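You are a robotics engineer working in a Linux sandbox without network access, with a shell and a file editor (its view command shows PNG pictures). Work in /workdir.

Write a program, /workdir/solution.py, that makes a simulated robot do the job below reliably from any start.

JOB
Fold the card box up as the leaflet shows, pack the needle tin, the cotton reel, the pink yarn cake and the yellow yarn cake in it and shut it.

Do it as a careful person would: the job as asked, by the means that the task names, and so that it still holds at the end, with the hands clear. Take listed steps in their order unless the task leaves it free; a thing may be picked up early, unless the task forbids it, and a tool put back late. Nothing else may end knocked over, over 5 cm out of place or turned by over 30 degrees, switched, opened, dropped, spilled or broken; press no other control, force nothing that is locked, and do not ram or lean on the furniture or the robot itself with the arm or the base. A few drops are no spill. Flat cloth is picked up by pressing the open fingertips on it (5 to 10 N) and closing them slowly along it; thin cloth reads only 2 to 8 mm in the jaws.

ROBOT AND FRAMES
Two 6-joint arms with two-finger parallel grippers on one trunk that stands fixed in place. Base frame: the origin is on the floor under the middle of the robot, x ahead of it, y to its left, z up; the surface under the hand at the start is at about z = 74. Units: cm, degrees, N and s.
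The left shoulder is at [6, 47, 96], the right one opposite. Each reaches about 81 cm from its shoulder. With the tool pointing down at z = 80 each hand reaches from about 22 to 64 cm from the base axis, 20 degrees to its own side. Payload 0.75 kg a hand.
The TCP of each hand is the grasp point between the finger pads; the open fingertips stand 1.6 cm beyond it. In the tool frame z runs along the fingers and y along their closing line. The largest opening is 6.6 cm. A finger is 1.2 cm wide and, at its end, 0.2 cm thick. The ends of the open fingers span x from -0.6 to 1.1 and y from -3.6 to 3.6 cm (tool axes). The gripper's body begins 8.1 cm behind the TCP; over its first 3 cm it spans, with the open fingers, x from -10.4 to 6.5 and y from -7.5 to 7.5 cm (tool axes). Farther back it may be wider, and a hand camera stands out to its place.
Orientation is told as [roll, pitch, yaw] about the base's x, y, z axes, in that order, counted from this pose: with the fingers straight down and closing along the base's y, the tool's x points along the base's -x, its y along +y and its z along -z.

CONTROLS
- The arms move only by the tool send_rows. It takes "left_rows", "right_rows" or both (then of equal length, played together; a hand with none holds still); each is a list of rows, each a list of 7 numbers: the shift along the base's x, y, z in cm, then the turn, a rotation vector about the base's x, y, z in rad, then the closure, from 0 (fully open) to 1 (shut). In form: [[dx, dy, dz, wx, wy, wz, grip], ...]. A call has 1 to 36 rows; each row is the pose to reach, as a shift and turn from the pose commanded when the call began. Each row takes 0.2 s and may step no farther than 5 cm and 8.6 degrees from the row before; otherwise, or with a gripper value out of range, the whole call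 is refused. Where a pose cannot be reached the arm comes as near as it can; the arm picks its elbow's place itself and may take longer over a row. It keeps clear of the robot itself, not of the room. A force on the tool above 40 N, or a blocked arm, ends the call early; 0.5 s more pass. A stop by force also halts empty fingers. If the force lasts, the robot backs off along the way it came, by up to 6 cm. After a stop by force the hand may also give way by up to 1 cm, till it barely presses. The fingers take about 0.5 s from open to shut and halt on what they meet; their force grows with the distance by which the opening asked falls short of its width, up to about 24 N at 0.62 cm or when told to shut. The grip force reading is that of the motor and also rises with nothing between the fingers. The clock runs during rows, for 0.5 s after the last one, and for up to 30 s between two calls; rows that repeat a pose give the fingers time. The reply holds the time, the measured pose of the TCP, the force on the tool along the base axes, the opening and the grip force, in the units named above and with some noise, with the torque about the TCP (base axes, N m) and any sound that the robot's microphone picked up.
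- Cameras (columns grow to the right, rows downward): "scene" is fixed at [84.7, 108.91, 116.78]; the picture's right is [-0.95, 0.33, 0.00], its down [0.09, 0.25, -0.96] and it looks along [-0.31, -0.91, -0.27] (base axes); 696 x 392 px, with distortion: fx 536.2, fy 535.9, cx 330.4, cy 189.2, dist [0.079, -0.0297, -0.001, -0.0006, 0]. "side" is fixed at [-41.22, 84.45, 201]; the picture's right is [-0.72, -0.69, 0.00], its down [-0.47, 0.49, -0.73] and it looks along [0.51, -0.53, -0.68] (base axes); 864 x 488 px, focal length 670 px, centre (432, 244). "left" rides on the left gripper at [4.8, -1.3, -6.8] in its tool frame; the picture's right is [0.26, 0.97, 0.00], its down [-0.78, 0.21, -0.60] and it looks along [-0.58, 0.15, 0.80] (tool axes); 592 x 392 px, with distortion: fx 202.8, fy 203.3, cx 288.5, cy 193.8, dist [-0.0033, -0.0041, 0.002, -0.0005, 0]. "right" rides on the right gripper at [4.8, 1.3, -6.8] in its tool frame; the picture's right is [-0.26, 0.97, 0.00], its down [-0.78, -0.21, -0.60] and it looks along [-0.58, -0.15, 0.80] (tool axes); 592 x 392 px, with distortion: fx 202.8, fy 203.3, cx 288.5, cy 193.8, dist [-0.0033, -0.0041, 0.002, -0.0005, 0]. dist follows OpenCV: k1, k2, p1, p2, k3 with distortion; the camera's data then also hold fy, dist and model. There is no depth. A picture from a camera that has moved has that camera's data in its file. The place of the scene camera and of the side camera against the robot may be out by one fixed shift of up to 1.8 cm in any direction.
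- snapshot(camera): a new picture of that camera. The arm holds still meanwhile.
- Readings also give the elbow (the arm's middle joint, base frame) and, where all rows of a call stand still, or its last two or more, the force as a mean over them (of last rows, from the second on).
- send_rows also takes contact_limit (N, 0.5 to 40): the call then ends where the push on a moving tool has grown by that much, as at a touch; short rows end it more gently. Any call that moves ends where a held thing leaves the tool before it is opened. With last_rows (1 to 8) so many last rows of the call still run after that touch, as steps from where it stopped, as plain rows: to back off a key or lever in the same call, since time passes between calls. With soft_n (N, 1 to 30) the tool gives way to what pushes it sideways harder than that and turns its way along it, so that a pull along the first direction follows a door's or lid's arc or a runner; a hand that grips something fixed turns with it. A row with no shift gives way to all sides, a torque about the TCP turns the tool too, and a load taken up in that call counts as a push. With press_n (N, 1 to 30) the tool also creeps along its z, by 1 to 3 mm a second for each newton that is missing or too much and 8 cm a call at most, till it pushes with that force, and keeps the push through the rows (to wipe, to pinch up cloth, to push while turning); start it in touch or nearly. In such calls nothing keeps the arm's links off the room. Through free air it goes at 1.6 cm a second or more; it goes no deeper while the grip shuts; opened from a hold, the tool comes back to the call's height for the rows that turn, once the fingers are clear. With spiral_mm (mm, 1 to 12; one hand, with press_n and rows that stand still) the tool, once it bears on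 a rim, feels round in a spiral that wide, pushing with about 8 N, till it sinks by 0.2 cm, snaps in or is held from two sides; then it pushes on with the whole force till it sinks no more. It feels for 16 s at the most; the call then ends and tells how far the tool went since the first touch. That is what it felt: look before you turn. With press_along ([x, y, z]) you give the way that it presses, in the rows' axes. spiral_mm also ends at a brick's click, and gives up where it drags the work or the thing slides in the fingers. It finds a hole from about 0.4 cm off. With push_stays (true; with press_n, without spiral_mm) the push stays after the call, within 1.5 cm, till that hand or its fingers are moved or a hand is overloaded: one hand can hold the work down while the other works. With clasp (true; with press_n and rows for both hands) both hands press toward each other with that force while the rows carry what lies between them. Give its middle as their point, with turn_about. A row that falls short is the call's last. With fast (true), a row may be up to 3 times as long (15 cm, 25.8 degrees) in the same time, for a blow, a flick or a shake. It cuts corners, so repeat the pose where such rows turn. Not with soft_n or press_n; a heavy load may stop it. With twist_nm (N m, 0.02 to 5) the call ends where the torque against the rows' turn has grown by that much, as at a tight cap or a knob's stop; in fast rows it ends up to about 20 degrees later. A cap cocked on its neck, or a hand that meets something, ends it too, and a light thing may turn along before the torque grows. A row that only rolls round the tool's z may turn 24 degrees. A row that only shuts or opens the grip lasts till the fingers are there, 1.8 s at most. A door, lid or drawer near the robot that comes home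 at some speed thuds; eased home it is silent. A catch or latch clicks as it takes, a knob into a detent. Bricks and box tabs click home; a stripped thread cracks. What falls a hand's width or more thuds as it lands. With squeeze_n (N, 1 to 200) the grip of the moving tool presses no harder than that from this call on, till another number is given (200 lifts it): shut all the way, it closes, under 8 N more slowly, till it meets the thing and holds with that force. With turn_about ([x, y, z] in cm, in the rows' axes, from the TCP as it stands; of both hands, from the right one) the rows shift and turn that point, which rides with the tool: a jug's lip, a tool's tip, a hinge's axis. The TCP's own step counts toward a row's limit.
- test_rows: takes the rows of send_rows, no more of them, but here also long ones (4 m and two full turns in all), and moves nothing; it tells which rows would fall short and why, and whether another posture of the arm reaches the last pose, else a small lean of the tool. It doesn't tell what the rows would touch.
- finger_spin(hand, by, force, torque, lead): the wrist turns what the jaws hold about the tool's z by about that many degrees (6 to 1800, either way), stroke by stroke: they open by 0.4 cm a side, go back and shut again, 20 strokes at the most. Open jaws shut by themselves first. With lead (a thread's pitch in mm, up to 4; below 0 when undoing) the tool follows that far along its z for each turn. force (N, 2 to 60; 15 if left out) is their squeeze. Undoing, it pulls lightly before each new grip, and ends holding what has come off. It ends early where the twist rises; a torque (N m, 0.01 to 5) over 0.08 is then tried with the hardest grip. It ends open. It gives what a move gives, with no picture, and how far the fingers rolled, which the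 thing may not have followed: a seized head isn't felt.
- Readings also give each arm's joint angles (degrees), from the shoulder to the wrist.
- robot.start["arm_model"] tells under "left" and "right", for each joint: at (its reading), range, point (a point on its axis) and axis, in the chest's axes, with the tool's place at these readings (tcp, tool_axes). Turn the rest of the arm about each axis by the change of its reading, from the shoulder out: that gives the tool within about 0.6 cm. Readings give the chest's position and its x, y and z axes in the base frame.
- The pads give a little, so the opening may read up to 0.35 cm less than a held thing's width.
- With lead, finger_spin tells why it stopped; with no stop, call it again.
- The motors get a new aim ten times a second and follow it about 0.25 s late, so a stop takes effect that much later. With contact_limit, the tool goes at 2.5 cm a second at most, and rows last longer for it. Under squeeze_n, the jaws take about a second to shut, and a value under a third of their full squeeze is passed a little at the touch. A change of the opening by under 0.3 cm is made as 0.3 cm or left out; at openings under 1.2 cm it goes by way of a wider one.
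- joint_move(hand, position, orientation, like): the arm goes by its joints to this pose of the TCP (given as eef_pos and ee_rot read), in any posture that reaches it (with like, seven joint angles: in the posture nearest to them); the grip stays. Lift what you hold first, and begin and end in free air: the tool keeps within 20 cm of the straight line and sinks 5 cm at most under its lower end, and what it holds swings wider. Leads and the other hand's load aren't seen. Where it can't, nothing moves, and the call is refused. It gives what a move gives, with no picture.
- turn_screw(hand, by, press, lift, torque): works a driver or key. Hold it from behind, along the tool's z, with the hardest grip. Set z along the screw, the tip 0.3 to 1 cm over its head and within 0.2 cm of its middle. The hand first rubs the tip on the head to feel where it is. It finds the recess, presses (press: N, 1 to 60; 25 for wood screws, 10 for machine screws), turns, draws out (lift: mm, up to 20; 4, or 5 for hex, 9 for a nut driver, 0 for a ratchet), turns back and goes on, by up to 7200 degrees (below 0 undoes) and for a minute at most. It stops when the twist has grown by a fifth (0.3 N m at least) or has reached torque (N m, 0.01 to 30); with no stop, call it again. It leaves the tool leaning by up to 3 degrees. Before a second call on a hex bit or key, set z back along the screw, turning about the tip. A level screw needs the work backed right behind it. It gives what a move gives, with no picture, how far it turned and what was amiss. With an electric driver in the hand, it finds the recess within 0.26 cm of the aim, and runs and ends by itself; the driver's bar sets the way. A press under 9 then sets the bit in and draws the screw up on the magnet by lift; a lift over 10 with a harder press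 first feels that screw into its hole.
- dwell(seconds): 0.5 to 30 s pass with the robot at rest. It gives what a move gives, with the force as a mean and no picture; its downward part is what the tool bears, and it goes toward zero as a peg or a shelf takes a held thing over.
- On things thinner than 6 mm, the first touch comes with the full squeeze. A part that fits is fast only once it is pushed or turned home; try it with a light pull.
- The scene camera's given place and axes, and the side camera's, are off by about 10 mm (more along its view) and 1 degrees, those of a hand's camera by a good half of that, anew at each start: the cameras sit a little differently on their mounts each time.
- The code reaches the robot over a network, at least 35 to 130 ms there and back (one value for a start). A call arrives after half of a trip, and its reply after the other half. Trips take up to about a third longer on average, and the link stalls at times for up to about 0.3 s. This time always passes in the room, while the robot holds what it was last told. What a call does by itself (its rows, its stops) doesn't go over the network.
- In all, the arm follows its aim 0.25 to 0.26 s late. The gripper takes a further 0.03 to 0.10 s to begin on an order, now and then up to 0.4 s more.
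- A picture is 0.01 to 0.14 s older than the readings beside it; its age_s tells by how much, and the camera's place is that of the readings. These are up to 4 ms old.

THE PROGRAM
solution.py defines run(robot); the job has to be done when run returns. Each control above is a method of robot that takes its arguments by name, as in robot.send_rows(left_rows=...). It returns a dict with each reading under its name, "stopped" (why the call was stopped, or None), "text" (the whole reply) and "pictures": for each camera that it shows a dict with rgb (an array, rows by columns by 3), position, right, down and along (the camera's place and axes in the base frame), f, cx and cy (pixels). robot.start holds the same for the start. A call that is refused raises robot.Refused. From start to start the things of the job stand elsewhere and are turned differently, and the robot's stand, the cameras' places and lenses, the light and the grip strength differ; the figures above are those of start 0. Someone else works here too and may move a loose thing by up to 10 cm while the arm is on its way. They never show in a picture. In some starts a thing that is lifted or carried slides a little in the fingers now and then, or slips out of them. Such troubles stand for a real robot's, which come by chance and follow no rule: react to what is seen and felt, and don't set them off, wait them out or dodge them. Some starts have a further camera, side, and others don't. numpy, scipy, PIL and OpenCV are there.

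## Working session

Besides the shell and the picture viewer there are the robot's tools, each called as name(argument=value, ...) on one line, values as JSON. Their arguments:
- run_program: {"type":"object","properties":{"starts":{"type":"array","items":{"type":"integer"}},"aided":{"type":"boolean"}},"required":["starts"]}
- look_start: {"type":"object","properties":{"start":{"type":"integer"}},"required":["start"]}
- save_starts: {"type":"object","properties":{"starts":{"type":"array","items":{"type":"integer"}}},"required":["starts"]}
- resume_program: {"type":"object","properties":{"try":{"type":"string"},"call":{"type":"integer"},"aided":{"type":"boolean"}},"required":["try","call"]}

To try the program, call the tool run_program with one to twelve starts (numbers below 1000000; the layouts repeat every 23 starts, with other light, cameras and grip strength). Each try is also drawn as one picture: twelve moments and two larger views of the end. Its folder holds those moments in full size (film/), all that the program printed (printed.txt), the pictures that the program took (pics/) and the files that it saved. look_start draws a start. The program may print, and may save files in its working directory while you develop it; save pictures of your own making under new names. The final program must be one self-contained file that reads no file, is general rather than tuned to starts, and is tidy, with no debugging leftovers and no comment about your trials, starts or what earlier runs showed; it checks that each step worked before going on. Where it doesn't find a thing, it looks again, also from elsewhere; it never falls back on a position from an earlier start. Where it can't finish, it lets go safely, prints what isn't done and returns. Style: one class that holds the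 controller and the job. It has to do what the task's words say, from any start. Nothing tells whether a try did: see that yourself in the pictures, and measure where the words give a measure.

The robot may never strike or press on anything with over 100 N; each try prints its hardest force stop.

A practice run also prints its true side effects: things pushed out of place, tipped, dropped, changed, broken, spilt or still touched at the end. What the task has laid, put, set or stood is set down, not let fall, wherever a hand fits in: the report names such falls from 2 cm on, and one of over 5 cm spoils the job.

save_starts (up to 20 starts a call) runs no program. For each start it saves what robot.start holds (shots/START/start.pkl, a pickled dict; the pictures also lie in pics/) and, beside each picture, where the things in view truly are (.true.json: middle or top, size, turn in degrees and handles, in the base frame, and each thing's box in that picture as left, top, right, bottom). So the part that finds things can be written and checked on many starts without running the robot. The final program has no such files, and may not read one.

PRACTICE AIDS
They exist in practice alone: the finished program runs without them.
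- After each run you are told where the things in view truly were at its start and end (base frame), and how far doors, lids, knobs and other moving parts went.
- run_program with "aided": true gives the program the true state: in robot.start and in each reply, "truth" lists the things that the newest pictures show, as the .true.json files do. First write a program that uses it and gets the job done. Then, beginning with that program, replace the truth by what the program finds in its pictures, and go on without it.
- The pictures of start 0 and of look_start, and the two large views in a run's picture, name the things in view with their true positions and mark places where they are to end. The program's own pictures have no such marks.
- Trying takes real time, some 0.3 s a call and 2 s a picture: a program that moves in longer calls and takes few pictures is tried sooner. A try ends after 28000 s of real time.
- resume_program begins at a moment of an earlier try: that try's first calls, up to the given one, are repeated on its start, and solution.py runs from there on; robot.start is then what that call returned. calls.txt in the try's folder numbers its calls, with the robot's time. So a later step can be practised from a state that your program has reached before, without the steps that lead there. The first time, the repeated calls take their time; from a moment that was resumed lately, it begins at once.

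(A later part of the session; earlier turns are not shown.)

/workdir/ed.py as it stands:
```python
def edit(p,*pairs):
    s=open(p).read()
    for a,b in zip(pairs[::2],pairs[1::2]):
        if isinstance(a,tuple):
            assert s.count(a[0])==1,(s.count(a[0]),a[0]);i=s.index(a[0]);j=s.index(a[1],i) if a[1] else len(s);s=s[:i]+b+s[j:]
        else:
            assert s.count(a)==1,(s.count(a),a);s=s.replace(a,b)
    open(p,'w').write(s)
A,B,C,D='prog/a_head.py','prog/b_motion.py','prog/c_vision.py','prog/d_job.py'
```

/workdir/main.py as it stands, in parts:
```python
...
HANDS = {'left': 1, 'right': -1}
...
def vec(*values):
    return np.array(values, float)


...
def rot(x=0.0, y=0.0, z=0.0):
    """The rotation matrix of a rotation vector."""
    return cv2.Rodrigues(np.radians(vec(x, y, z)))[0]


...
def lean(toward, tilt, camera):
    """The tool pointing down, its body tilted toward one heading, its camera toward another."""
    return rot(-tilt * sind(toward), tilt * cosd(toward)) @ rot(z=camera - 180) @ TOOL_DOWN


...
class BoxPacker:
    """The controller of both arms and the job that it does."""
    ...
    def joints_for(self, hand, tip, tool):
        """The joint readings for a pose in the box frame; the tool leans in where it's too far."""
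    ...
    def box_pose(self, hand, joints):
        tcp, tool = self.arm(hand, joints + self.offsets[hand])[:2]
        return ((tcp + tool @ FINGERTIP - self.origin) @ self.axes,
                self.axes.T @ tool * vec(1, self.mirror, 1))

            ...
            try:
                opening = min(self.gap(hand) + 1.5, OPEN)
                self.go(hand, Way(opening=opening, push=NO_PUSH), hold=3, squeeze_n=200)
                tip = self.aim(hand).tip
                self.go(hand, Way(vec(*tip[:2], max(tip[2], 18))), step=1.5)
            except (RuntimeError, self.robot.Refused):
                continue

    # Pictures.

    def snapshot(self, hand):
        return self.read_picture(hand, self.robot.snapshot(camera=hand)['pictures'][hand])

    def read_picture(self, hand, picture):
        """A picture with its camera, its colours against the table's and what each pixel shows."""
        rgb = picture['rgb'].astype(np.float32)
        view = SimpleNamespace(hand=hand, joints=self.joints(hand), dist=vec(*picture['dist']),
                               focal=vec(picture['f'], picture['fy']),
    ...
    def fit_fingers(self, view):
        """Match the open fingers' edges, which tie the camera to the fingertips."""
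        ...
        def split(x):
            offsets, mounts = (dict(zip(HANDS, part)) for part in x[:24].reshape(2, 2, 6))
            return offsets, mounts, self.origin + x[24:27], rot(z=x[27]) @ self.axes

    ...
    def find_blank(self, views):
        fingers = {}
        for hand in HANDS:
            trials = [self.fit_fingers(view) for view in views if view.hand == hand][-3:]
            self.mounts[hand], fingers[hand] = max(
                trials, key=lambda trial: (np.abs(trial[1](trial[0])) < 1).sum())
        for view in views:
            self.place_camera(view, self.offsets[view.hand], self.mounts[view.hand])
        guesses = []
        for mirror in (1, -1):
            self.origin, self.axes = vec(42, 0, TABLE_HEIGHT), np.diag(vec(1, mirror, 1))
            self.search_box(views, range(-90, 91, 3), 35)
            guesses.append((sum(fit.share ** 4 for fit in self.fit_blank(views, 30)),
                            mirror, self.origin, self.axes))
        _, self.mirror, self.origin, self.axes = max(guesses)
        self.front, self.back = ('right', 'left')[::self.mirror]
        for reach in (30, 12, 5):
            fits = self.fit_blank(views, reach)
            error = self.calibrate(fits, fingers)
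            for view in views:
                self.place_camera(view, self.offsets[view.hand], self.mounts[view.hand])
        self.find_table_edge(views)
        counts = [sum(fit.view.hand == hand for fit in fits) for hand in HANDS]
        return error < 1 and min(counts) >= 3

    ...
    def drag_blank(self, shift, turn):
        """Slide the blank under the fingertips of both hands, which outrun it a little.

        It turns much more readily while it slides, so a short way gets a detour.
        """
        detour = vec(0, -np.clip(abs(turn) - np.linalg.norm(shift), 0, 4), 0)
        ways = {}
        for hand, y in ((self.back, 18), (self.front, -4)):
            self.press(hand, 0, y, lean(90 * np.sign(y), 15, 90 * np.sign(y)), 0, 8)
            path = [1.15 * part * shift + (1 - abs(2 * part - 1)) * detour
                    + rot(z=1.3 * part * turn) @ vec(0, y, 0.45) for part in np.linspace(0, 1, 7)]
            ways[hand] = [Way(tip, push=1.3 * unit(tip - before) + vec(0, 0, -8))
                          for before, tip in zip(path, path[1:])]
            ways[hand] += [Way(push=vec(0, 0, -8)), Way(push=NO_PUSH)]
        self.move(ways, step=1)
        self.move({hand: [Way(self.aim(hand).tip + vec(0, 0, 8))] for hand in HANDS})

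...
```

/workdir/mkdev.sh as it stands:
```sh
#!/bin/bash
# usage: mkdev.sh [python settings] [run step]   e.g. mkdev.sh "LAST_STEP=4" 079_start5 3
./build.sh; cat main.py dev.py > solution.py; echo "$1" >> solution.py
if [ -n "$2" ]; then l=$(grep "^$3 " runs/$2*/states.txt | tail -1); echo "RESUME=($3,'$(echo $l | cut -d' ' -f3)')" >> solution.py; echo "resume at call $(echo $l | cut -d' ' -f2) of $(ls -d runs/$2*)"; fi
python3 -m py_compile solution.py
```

View /workdir/runs/107_start126/film.png

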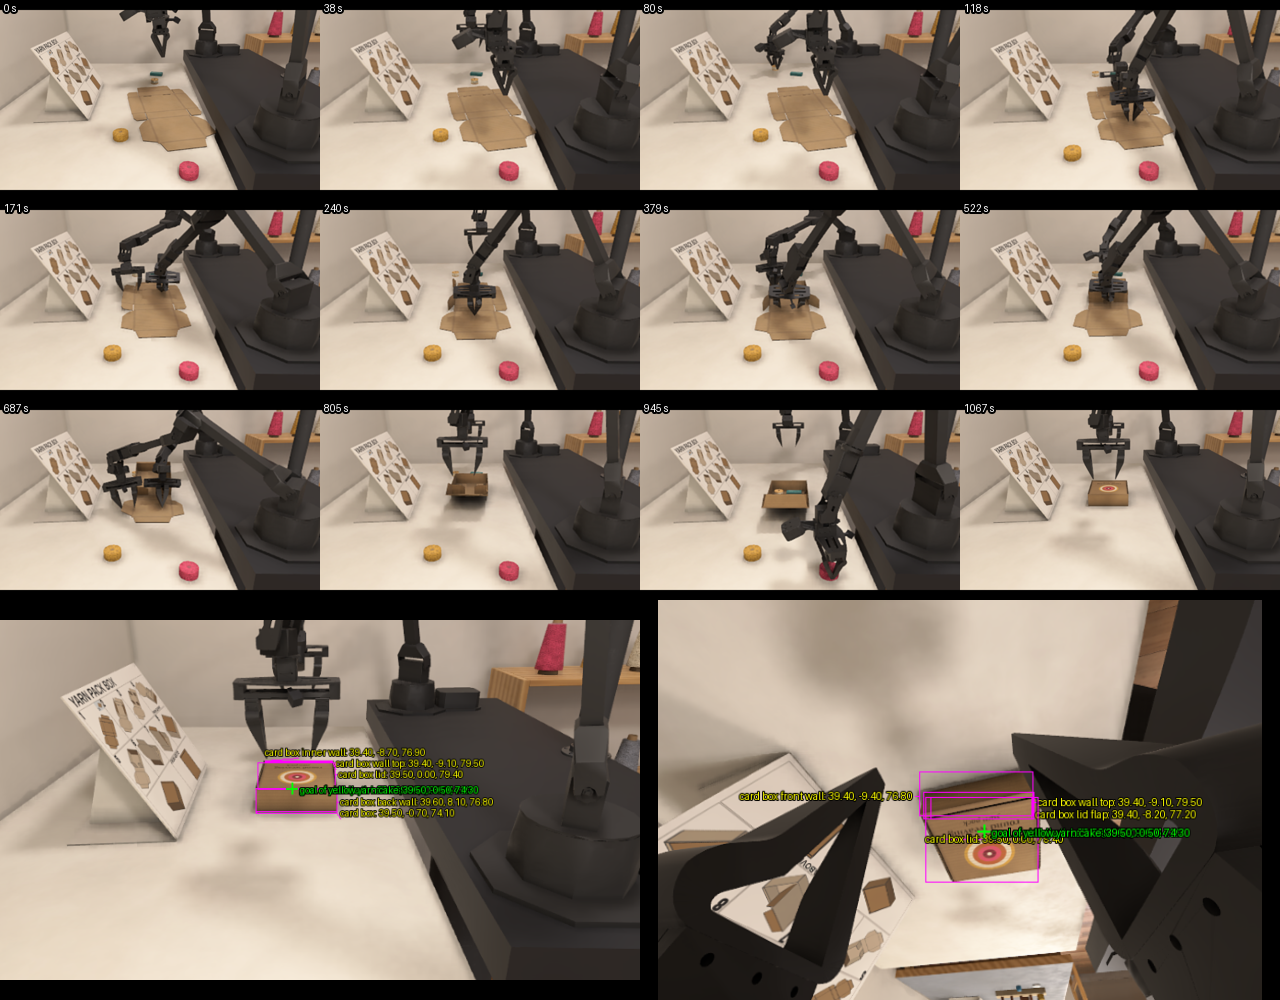

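```bash
cd /workdir && cat probe.py; for d in runs/107_start*; do echo "$d: $(grep joint_move $d/calls.txt | tail -n +3 | tr '\n' ';')"; done
python3 - <<'E'
import cv2,glob,numpy as np
ims=[]
for d in sorted(glob.glob('runs/107_start*')):
    f=sorted(glob.glob(d+'/pics/*.png'),key=lambda f:int(f.split('/')[-1].split('_')[0]))[-2]
    im=cv2.imread(f)[::-1,::-1][110:392,130:470].copy()
    cv2.putText(im,d[-3:]+' '+f.split('/')[-1],(5,15),0,0.5,(0,0,255),1);ims.append(im)
cv2.imwrite('v/m.png',np.vstack([np.hstack(ims[i:i+4]) for i in range(0,12,4)]))
E
```

```text
import re
def run(robot):
    r = robot.start
    print(r['left_force'], r['left_eef_pos'], r['right_force'], r['stopped'], r['text'][-500:])
runs/107_start124: 255 525.6 s joint_move;274 557.6 s joint_move;297 598.0 s joint_move;
runs/107_start125: 268 527.5 s joint_move;291 567.0 s joint_move;
runs/107_start126: 74 126.3 s joint_move;76 128.7 s joint_move;270 542.1 s joint_move;293 583.3 s joint_move;
runs/107_start127: 269 537.9 s joint_move;273 542.1 s joint_move;
runs/107_start128: 286 586.4 s joint_move;309 626.5 s joint_move;
runs/107_start129: 279 561.6 s joint_move;302 601.7 s joint_move;
runs/107_start130: 
runs/107_start131: 234 499.4 s joint_move;238 503.9 s joint_move;
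runs/107_start132: 256 535.3 s joint_move;279 577.7 s joint_move;
runs/107_start133: 255 510.4 s joint_move;278 551.6 s joint_move;
runs/107_start134: 285 554.5 s joint_move;289 558.8 s joint_move;
runs/107_start135: 309 620.4 s joint_move;332 660.0 s joint_move;
```

View /workdir/v/m.png

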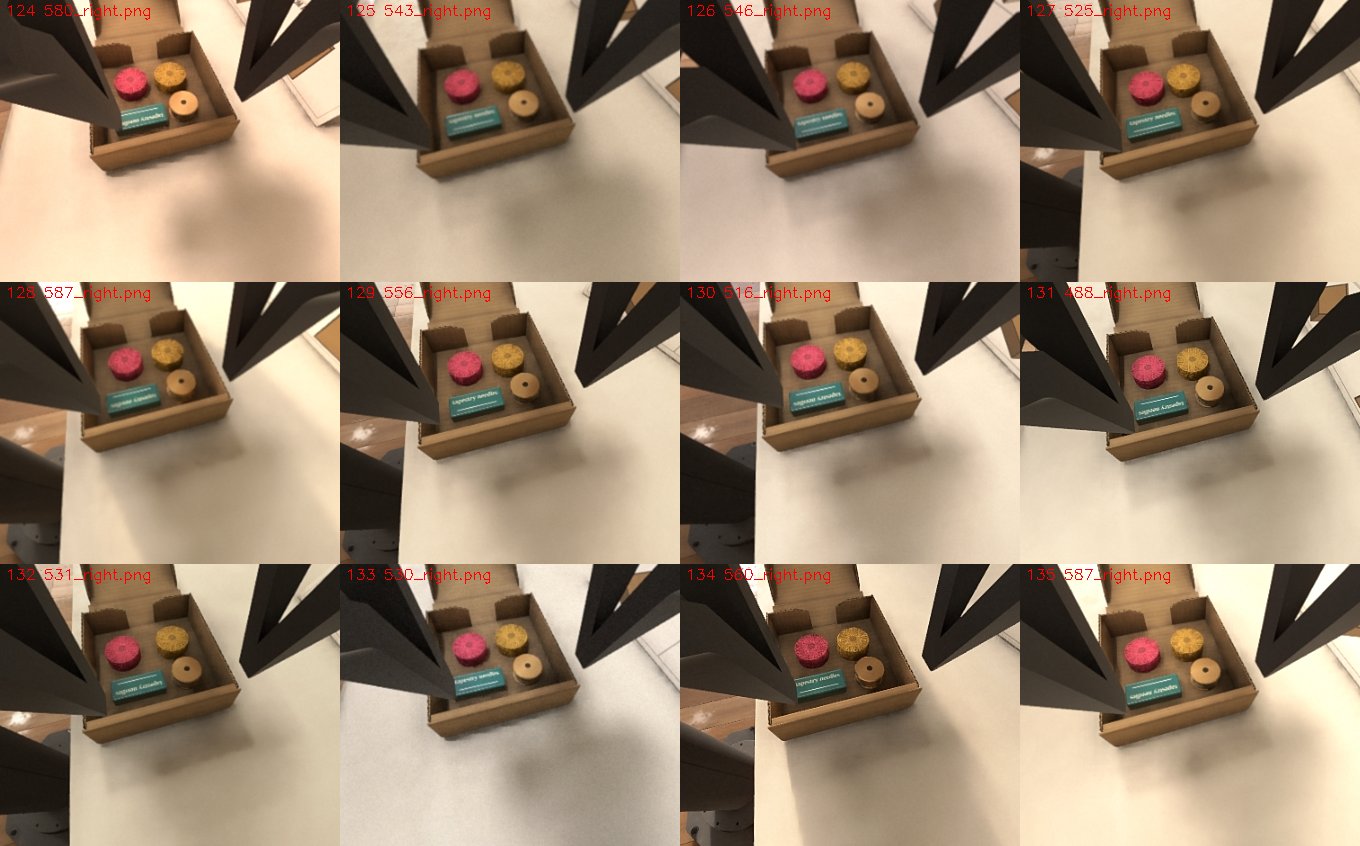

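```bash
cd /workdir && sed -n 58,80p runs/107_start126/calls.txt | tr '\n' ';'; cat > probe.py <<'E'
def run(robot):
    r = robot.start
    for k in r:
        if k not in ('pictures', 'text', 'arm_model', 'truth'): print(k, r[k])
    print(r['text'][:300])
E
cp probe.py solution.py
```

```text
58 96.7 s send_rows;59 98.2 s send_rows;60 99.6 s send_rows;61 103.0 s send_rows;62 105.6 s send_rows;63 107.6 s send_rows;64 107.7 s snapshot;65 109.6 s send_rows;66 111.6 s send_rows;67 113.2 s send_rows;68 115.2 s send_rows;69 116.4 s send_rows;70 117.8 s send_rows;71 120.8 s send_rows;72 122.5 s send_rows;73 125.5 s send_rows;74 126.3 s joint_move;75 127.9 s send_rows;76 128.7 s joint_move;77 130.4 s send_rows;78 130.5 s snapshot;79 132.6 s send_rows;80 134.6 s send_rows;
```

View /workdir/runs/107_start126/film/03_118s.png

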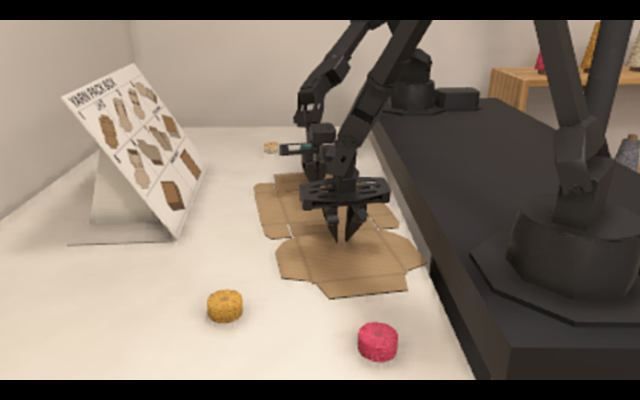

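resume_program(try="107_start126", call=69)

```text
start 126: the program ran to its end; ended at 116 s after 0 calls; force stops 1, the hardest at 40 N; side effects: pack lid is still touched; picture: runs/108_start126/film.png
truly, at the start (base frame, cm): card box middle [34.2, 4.4, 74.1], turned 11.0 degrees; needle tin middle [35.8, -35.1, 74.9], turned -16.0 degrees; card box inside top [34.2, 4.6, 74.3], turned 11.0 degrees; cotton reel middle [36.9, -21.2, 75.1], turned -39.0 degrees; pink yarn cake middle [28.7, 49.5, 75.2], turned 146.0 degrees; yellow yarn cake middle [47.9, 32.3, 75.2], turned 23.0 degrees; card box lid middle [29.9, 26.1, 74.1], turned to 0.0 degrees (shut 90.0, open 0.0); card box right lid wing middle [39.4, 28.4, 74.1], turned to 0.0 degrees (shut 90.0, open 0.0); card box back wall middle [32.0, 15.5, 74.1], turned to -0.0 degrees (shut 90.0, open 0.0); card box right back ear middle [42.6, 17.6, 74.1], turned to 0.0 degrees (shut 90.0, open 0.0); card box inner wall middle [37.6, -12.5, 74.1], turned to -0.0 degrees (shut 90.0, open 0.0); card box wall top middle [37.0, -9.6, 74.1], turned to -0.0 degrees (shut 90.0, open 0.0); card box front wall middle [36.4, -6.7, 74.1], turned to -0.0 degrees (shut 90.0, open 0.0); card box left front ear middle [25.8, -8.7, 74.1], turned to -0.0 degrees (shut 90.0, open 0.0); card box left lid wing middle [20.3, 24.6, 74.1], turned to 0.0 degrees (shut 90.0, open 0.0); card box lid flap middle [27.9, 36.3, 74.1], turned to 0.0 degrees (shut 90.0, open 0.0)
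truly, at the end (base frame, cm): card box middle [34.5, 3.5, 74.2], turned 11.0 degrees; needle tin middle [35.8, -35.1, 74.9], turned -16.0 degrees; card box inside top [34.5, 3.7, 74.3], turned 11.0 degrees; cotton reel middle [47.8, -34.5, 75.1], turned -39.0 degrees; pink yarn cake middle [28.7, 49.5, 75.2], turned 146.0 degrees; yellow yarn cake middle [48.9, 41.9, 75.2], turned 22.0 degrees; card box lid middle [30.4, 25.3, 74.1], turned to 0.0 degrees (shut 90.0, open 0.0); card box back wall middle [32.4, 14.7, 74.2], turned to -0.0 degrees (shut 90.0, open 0.0); card box front wall middle [36.7, -7.6, 74.1], turned to 0.0 degrees (shut 90.0, open 0.0); card box wall top middle [37.2, -10.5, 74.2], turned to 0.0 degrees (shut 90.0, open 0.0); card box right lid wing middle [39.9, 27.4, 74.2], turned to 0.4 degrees (shut 90.0, open 0.0); card box left lid wing middle [20.7, 23.8, 74.2], turned to 0.2 degrees (shut 90.0, open 0.0); card box right side middle [45.2, 5.6, 74.2], turned to 0.0 degrees (shut 90.0, open 0.0); card box left side middle [23.9, 1.5, 74.2], turned to 0.0 degrees (shut 90.0, open 0.0); card box right back ear middle [43.0, 16.6, 74.2], turned to 0.0 degrees (shut 90.0, open 0.0); card box right front ear middle [47.3, -5.5, 74.2], turned to 0.0 degrees (shut 90.0, open 0.0)
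truly, parts that move: card box lid turns from 90 (shut) to 0 (open) degrees: 0 at the start, 0 to 0 on the way, 0 at the end; card box right lid wing turns from 90 (shut) to 0 (open) degrees: 0 at the start, 0 to 0.4 on the way, 0.4 at the end; card box back wall turns from 90 (shut) to 0 (open) degrees: -0 at the start, -0 to -0 on the way, -0 at the end; card box right back ear turns from 90 (shut) to 0 (open) degrees: 0 at the start, 0 to 0 on the way, 0 at the end; card box inner wall turns from 90 (shut) to 0 (open) degrees: -0 at the start, -0 to -0 on the way, -0 at the end; card box wall top turns from 90 (shut) to 0 (open) degrees: -0 at the start, -0 to -0 on the way, 0 at the end; card box front wall turns from 90 (shut) to 0 (open) degrees: -0 at the start, -0 to -0 on the way, 0 at the end; card box left front ear turns from 90 (shut) to 0 (open) degrees: -0 at the start, -0 to -0 on the way, -0 at the end
stopped stopped in row 4 (left hand): the force on the tool passed its limit at 40 N (the readings are from after the stop); the commanded pose is now the measured one
time_s 116.4
left_eef_pos [31.13, 20.81, 76.08]
left_ee_rot [2.2, -14.6, -80.4]
left_force [3.3, -3.7, -0.6]
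left_wrist_torque [0.05, 0.13, -0.08]
left_opening 0.02
left_grip_force 0.1
left_joint angles [42.2, 22.4, 0.0, 127.9, 23.7, 18.2, -59.8]
left_elbow [18.5, 35.6, 121.51]
right_eef_pos [35.58, -0.99, 76.01]
right_ee_rot [-1.0, -13.9, 104.7]
right_force [-5.7, -9.7, 3.0]
right_wrist_torque [0.16, -0.05, 0.03]
right_opening 0.0
right_grip_force 25.9
right_joint angles [53.6, 47.7, 0.0, 75.5, 13.7, 48.1, -59.4]
right_elbow [21.5, -25.91, 111.8]
left joints allow a turn about the tool's z of [110.0, -230.0]
right joints allow a turn about the tool's z of [230.0, -110.0]
chest position [0.02, -0.0, 96.0]
chest axes [[1.0, -0.0001, 0.0001], [0.0001, 1.0, 0.0001], [-0.0001, -0.0001, 1.0]]
stops so far 1, the hardest at 40 N
stopped in row 4 (left hand) the force on the tool passed its limit at 40 N (the readings are from after the stop); the commanded pose is now the measured one
time_s: 116.4
left_eef_pos: [31.13, 20.81, 76.08]
left_ee_rot: [2.2, -14.6, -80.4]
left_force: [3.3, -3.7, -0.6]
left_wrist_torque: [0.05, 0.13, -0.08]
left_opening: 0.02
left_grip_force: 0.1
left_joint angles: [42.2, 22.4, 0.0, 127.9, 23.7, 18.2, -59.8]
left_elbow: [18.5, 35.6, 121.51]
right_eef_po
```

resume_program(try="107_start126", call=68)

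```text
start 126: the program ran to its end; ended at 115 s after 0 calls; force stops 0; side effects: pack is still touched; pack lid is still touched; picture: runs/109_start126/film.png
truly, at the start (base frame, cm): card box middle [34.2, 4.4, 74.1], turned 11.0 degrees; needle tin middle [35.8, -35.1, 74.9], turned -16.0 degrees; card box inside top [34.2, 4.6, 74.3], turned 11.0 degrees; cotton reel middle [36.9, -21.2, 75.1], turned -39.0 degrees; pink yarn cake middle [28.7, 49.5, 75.2], turned 146.0 degrees; yellow yarn cake middle [47.9, 32.3, 75.2], turned 23.0 degrees; card box lid middle [29.9, 26.1, 74.1], turned to 0.0 degrees (shut 90.0, open 0.0); card box right lid wing middle [39.4, 28.4, 74.1], turned to 0.0 degrees (shut 90.0, open 0.0); card box back wall middle [32.0, 15.5, 74.1], turned to -0.0 degrees (shut 90.0, open 0.0); card box right back ear middle [42.6, 17.6, 74.1], turned to 0.0 degrees (shut 90.0, open 0.0); card box inner wall middle [37.6, -12.5, 74.1], turned to -0.0 degrees (shut 90.0, open 0.0); card box wall top middle [37.0, -9.6, 74.1], turned to -0.0 degrees (shut 90.0, open 0.0); card box front wall middle [36.4, -6.7, 74.1], turned to -0.0 degrees (shut 90.0, open 0.0); card box left front ear middle [25.8, -8.7, 74.1], turned to -0.0 degrees (shut 90.0, open 0.0); card box left lid wing middle [20.3, 24.6, 74.1], turned to 0.0 degrees (shut 90.0, open 0.0); card box lid flap middle [27.9, 36.3, 74.1], turned to 0.0 degrees (shut 90.0, open 0.0)
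truly, at the end (base frame, cm): card box middle [34.3, 4.4, 74.1], turned 11.0 degrees; needle tin middle [35.8, -35.1, 74.9], turned -16.0 degrees; card box inside top [34.2, 4.6, 74.3], turned 11.0 degrees; cotton reel middle [47.8, -34.5, 75.1], turned -39.0 degrees; pink yarn cake middle [28.7, 49.5, 75.2], turned 146.0 degrees; yellow yarn cake middle [48.9, 41.9, 75.2], turned 22.0 degrees; card box lid middle [29.9, 26.1, 74.1], turned to 0.0 degrees (shut 90.0, open 0.0); card box back wall middle [32.0, 15.5, 74.1], turned to -0.0 degrees (shut 90.0, open 0.0); card box front wall middle [36.5, -6.7, 74.1], turned to 0.0 degrees (shut 90.0, open 0.0); card box wall top middle [37.0, -9.7, 74.1], turned to -0.0 degrees (shut 90.0, open 0.0); card box right lid wing middle [39.5, 28.3, 74.1], turned to 0.0 degrees (shut 90.0, open 0.0); card box left lid wing middle [20.3, 24.5, 74.1], turned to 0.0 degrees (shut 90.0, open 0.0); card box left side middle [23.6, 2.3, 74.1], turned to 0.0 degrees (shut 90.0, open 0.0); card box right side middle [44.9, 6.5, 74.1], turned to 0.0 degrees (shut 90.0, open 0.0); card box right back ear middle [42.7, 17.5, 74.1], turned to 0.0 degrees (shut 90.0, open 0.0); card box left back ear middle [21.5, 13.3, 74.1], turned to 0.0 degrees (shut 90.0, open 0.0)
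truly, parts that move: card box lid turns from 90 (shut) to 0 (open) degrees: 0 at the start, 0 to 0 on the way, 0 at the end; card box right lid wing turns from 90 (shut) to 0 (open) degrees: 0 at the start, 0 to 0 on the way, 0 at the end; card box back wall turns from 90 (shut) to 0 (open) degrees: -0 at the start, -0 to -0 on the way, -0 at the end; card box right back ear turns from 90 (shut) to 0 (open) degrees: 0 at the start, 0 to 0 on the way, 0 at the end; card box inner wall turns from 90 (shut) to 0 (open) degrees: -0 at the start, -0 to -0 on the way, -0 at the end; card box wall top turns from 90 (shut) to 0 (open) degrees: -0 at the start, -0 to -0 on the way, -0 at the end; card box front wall turns from 90 (shut) to 0 (open) degrees: -0 at the start, -0 to -0 on the way, 0 at the end; card box left front ear turns from 90 (shut) to 0 (open) degrees: -0 at the start, -0 to -0 on the way, -0 at the end
stopped None
time_s 115.2
left_eef_pos [30.41, 21.69, 76.05]
left_ee_rot [2.6, -15.1, -80.4]
left_force [-1.9, 1.7, 10.7]
left_wrist_torque [0.11, 0.13, 0.01]
left_opening 0.0
left_grip_force 25.6
left_joint angles [41.9, 21.2, 0.0, 130.8, 26.8, 16.2, -63.2]
left_elbow [18.2, 36.0, 121.81]
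right_eef_pos [35.14, 0.01, 75.68]
right_ee_rot [-0.2, -13.5, 103.9]
right_force [-1.5, -2.8, 9.8]
right_wrist_torque [-0.09, 0.2, -0.16]
right_opening 0.0
right_grip_force 25.9
right_joint angles [54.6, 49.4, 0.0, 72.5, 13.2, 49.8, -57.2]
right_elbow [21.4, -25.31, 111.0]
right joints allow a turn about the tool's z of [230.0, -110.0]
chest position [-0.0, -0.0, 96.0]
chest axes [[1.0, 0.0, 0.0002], [0.0, 1.0, 0.0001], [-0.0002, -0.0001, 1.0]]
time_s: 115.2
left_eef_pos: [30.41, 21.69, 76.05]
left_ee_rot: [2.6, -15.1, -80.4]
left_force: [-1.9, 1.7, 10.7]
left_wrist_torque: [0.11, 0.13, 0.01]
left_opening: 0.0
left_grip_force: 25.6
left_joint angles: [41.9, 21.2, 0.0, 130.8, 26.8, 16.2, -63.2]
left_elbow: [18.2, 36.0, 121.81]
right_eef_pos
```

```bash
cd /workdir && cp solution_107.py solution.py && cat > t_drag.py <<'E'
from main import *
import glob,json,itertools
poses=[(44.6,-5.7,30),(32.4,-4.6,13),(37.8,-3.7,6),(43.7,-12,3),(37.2,-12.1,-26),(33.6,-9.8,-33),(35.4,-10.5,-29),(46.9,-14.5,6),(39.2,-5.4,1),(44,-10.1,171),(44.6,.3,165),(37.1,-7.4,3),(34.3,-6.3,-36),(39.5,-4.7,26),(34.2,4.4,11),(41.5,-.7,23),(48,-6.8,9),(42.7,-5.1,28),(42.5,-13.3,9),(34.5,-7.6,6),(42.6,-10.6,5),(34.1,-6,7),(47.6,-6.5,23),(37.7,-2.3,0),(39.7,-2.3,0)]
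p=BoxPacker.__new__(BoxPacker);p.offsets={h:np.zeros(6) for h in HANDS}
body=np.array([(x,y,z) for x in np.linspace(-10.4,6.5,9) for y in np.linspace(-7.5,7.5,7) for z in (-9.73,-12.7,-16)])
for yb,tb,yf,tf in [(18,25,-4,25),(18,15,-4,15),(18,0,-7,20),(16,0,-7,25),(16,0,-11,15),(16,-5,-11,20),(16,0,-11,10),(18,0,-11,10)]:
    jb,jf,cl,lean_in=[],[],[],[]
    for x,y,a in poses:
        m=-1 if abs(a)>90 else 1
        p.mirror=m;p.origin=vec(x,y,74);p.axes=rot(z=a if m>0 else a-180)@np.diag(vec(1,m,1))
        f,b=('right','left')[::m];pts=[]
        for hand,yy,t,s,acc in ((b,yb,tb,1,jb),(f,yf,tf,-1,jf)):
            tool=lean(90*s,t,90*s);j=p.joints_for(hand,vec(0,yy,.5),tool);acc.append(j)
            tip,tl=p.box_pose(hand,j);pts.append(tip+body@tl.T)
        cl.append(np.linalg.norm(pts[0][:,None]-pts[1][None],axis=2).min())
    jb,jf=np.array(jb),np.array(jf)
    print((yb,tb,yf,tf),'back j5',np.sort(jb[:,4])[[0,1,2,-1]].round(),'front j5',np.sort(jf[:,4])[[0,1,2,-1]].round(),'j4',np.abs(jb[:,3]).max().round(),np.abs(jf[:,3]).max().round(),'clear',round(min(cl),1))
E
python3 t_drag.py; grep -h "drag_blank" -A3 runs/106_*/log.txt | grep -E "LOOK" | head -3; for d in runs/106_*; do echo -n "$(grep -c 'press:387<drag_blank' $d/log.txt) "; done; grep -h "drag_blank" runs/106_start113/log.txt | cut -c1-170 | head -12
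```

```text
(18, 25, -4, 25) back j5 [ 9. 11. 12. 64.] front j5 [ 5.  9.  9. 63.] j4 75.0 49.0 clear 11.4
(18, 15, -4, 15) back j5 [19. 22. 23. 64.] front j5 [21. 23. 24. 63.] j4 30.0 20.0 clear 6.9
(18, 0, -7, 20) back j5 [35. 41. 42. 74.] front j5 [10. 12. 13. 63.] j4 0.0 33.0 clear 8.2
(16, 0, -7, 25) back j5 [37. 43. 45. 72.] front j5 [ 3.  5.  7. 64.] j4 0.0 65.0 clear 7.3
(16, 0, -11, 15) back j5 [37. 43. 45. 72.] front j5 [13. 15. 17. 63.] j4 0.0 25.0 clear 9.1
(16, -5, -11, 20) back j5 [43. 48. 52. 77.] front j5 [ 5.  8.  9. 64.] j4 5.0 46.0 clear 9.1
(16, 0, -11, 10) back j5 [37. 43. 45. 72.] front j5 [21. 22. 23. 66.] j4 0.0 15.0 clear 8.2
(18, 0, -11, 10) back j5 [35. 41. 42. 74.] front j5 [21. 22. 23. 66.] j4 0.0 15.0 clear 10.1
0 0 0 0 0 0 0 0 0 0 0 0 [55 97s] press:386<drag_blank:942  L[-0.1 18.   0.5] d[-0.1  0.   0. ] F[ 1. -1.  8.] o0.0    
[57 101s] press:386<drag_blank:942  L[-0.  18.   0.5] d[-0.  0.  0.] F[ 1. -1.  8.] o0.0 R[-0.  -3.8  0.5] d[-0.   0.2  0. ] F[-2. -1.  5.] o0.0    
[58 106s] drag_blank:948<bring_box:927  L[12.  18.8  0.6] d[-0.3 -0.1  0.1] F[-7.  7.  7.] o0.0 R[ 6.3 -2.6  0.5] d[ 0.  -0.2  0. ] F[-9. -8.  3.] o0.0    
[59 107s] drag_blank:949<bring_box:927  L[12.3 18.8  8.4] d[ 0.1 -0.  -0. ] F[-0.  1. -6.] o0.0 R[ 6.2 -2.2  8.7] d[-0.1  0.1  0.2] F[ 1. -0. -6.] o0.0    
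[67 118s] press:386<drag_blank:942  L[-0.1 18.   0.6] d[-0.1 -0.   0.1] F[1. 0. 7.] o0.0    
[69 122s] press:386<drag_blank:942  L[-0.1 17.9  0.5] d[-0.1 -0.1  0. ] F[1. 1. 6.] o0.0 R[-0.1 -3.9  0.5] d[-0.1  0.1 -0. ] F[1. 1. 6.] o0.0    
[70 125s] drag_blank:948<bring_box:927  L[ 2.4 19.   0.6] d[ 0.1 -0.1  0.2] F[ 3. -4. -4.] o0.0 R[-0.6 -3.   0.5] d[-0.  -0.3  0.1] F[-7. -8.  3.] o0.0    
[71 127s] drag_blank:949<bring_box:927  L[ 2.3 19.   8.5] d[-0. -0.  0.] F[-1.  1. -6.] o0.0 R[-0.4 -2.7  8.6] d[0.1 0.  0.1] F[ 0. -1. -6.] o0.0    
[119 223s] press:386<drag_blank:942  L[-0.  17.9  0.6] d[-0.  -0.1  0.1] F[-0.  1. 10.] o0.0    
[121 226s] press:386<drag_blank:942  L[-0.1 17.9  0.6] d[-0.1 -0.1  0.1] F[-0.  1. 10.] o0.0 R[ 0.  -4.1  0.5] d[ 0.  -0.1 -0. ] F[-2. -2.  7.] o0.0    
[122 229s] drag_blank:948<bring_box:927  L[ 1.7 17.3  0.6] d[-0.1  0.1  0.1] F[-9.  7.  7.] o0.0 R[ 2.1 -4.8  0.5] d[-0.  0.  0.] F[ -9. -10.   4.] o0.0    
[123 230s] drag_blank:949<bring_box:927  L[ 1.7 17.2  8.5] d[-0.1  0.   0. ] F[-0.  1. -5.] o0.0 R[ 2.2 -4.8  8.4] d[ 0.1  0.  -0. ] F[-1. -1. -7.] o0.0    
```

```bash
cd /workdir && sed -e 's/tool=lean(90\*s,t,90\*s)/tool=lean(90*s,t,180)/' -e 's/in \[(18,25,-4,25).*\]:/in [(18,0,-4,0),(19,0,-4,0)]:/' t_drag.py > t_drag2.py && python3 t_drag2.py && python3 - <<'E'
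from ed import *
edit(D, "lean(90 * np.sign(y), 15, 90 * np.sign(y)), 0, 8)", "lean(0, 0, 180), 0, 8)")
edit(C, "xxxx" if False else "    # Pictures.\n", "    # Pictures.\n")
edit(D, """            trials = [self.fit_fingers(view) for view in views if view.hand == hand][-3:]
            self.mounts[hand], fingers[hand] = max(
                trials, key=lambda trial: (np.abs(trial[1](trial[0])) < 1).sum())
""", """            matches = [self.fit_fingers(view) for view in views if view.hand == hand][-3:]
            self.mounts[hand], fingers[hand] = max(
                matches, key=lambda match: (np.abs(match[1](match[0])) < 1).sum())
""")
E
./mkdev.sh "MAX_MISHAPS=3;LAST_STEP=5"
```

```text
(18, 0, -4, 0) back j5 [35. 41. 42. 74.] front j5 [44. 45. 45. 73.] j4 0.0 0.0 clear 7.0
(19, 0, -4, 0) back j5 [34. 41. 41. 73.] front j5 [44. 45. 45. 73.] j4 0.0 0.0 clear 8.0
```

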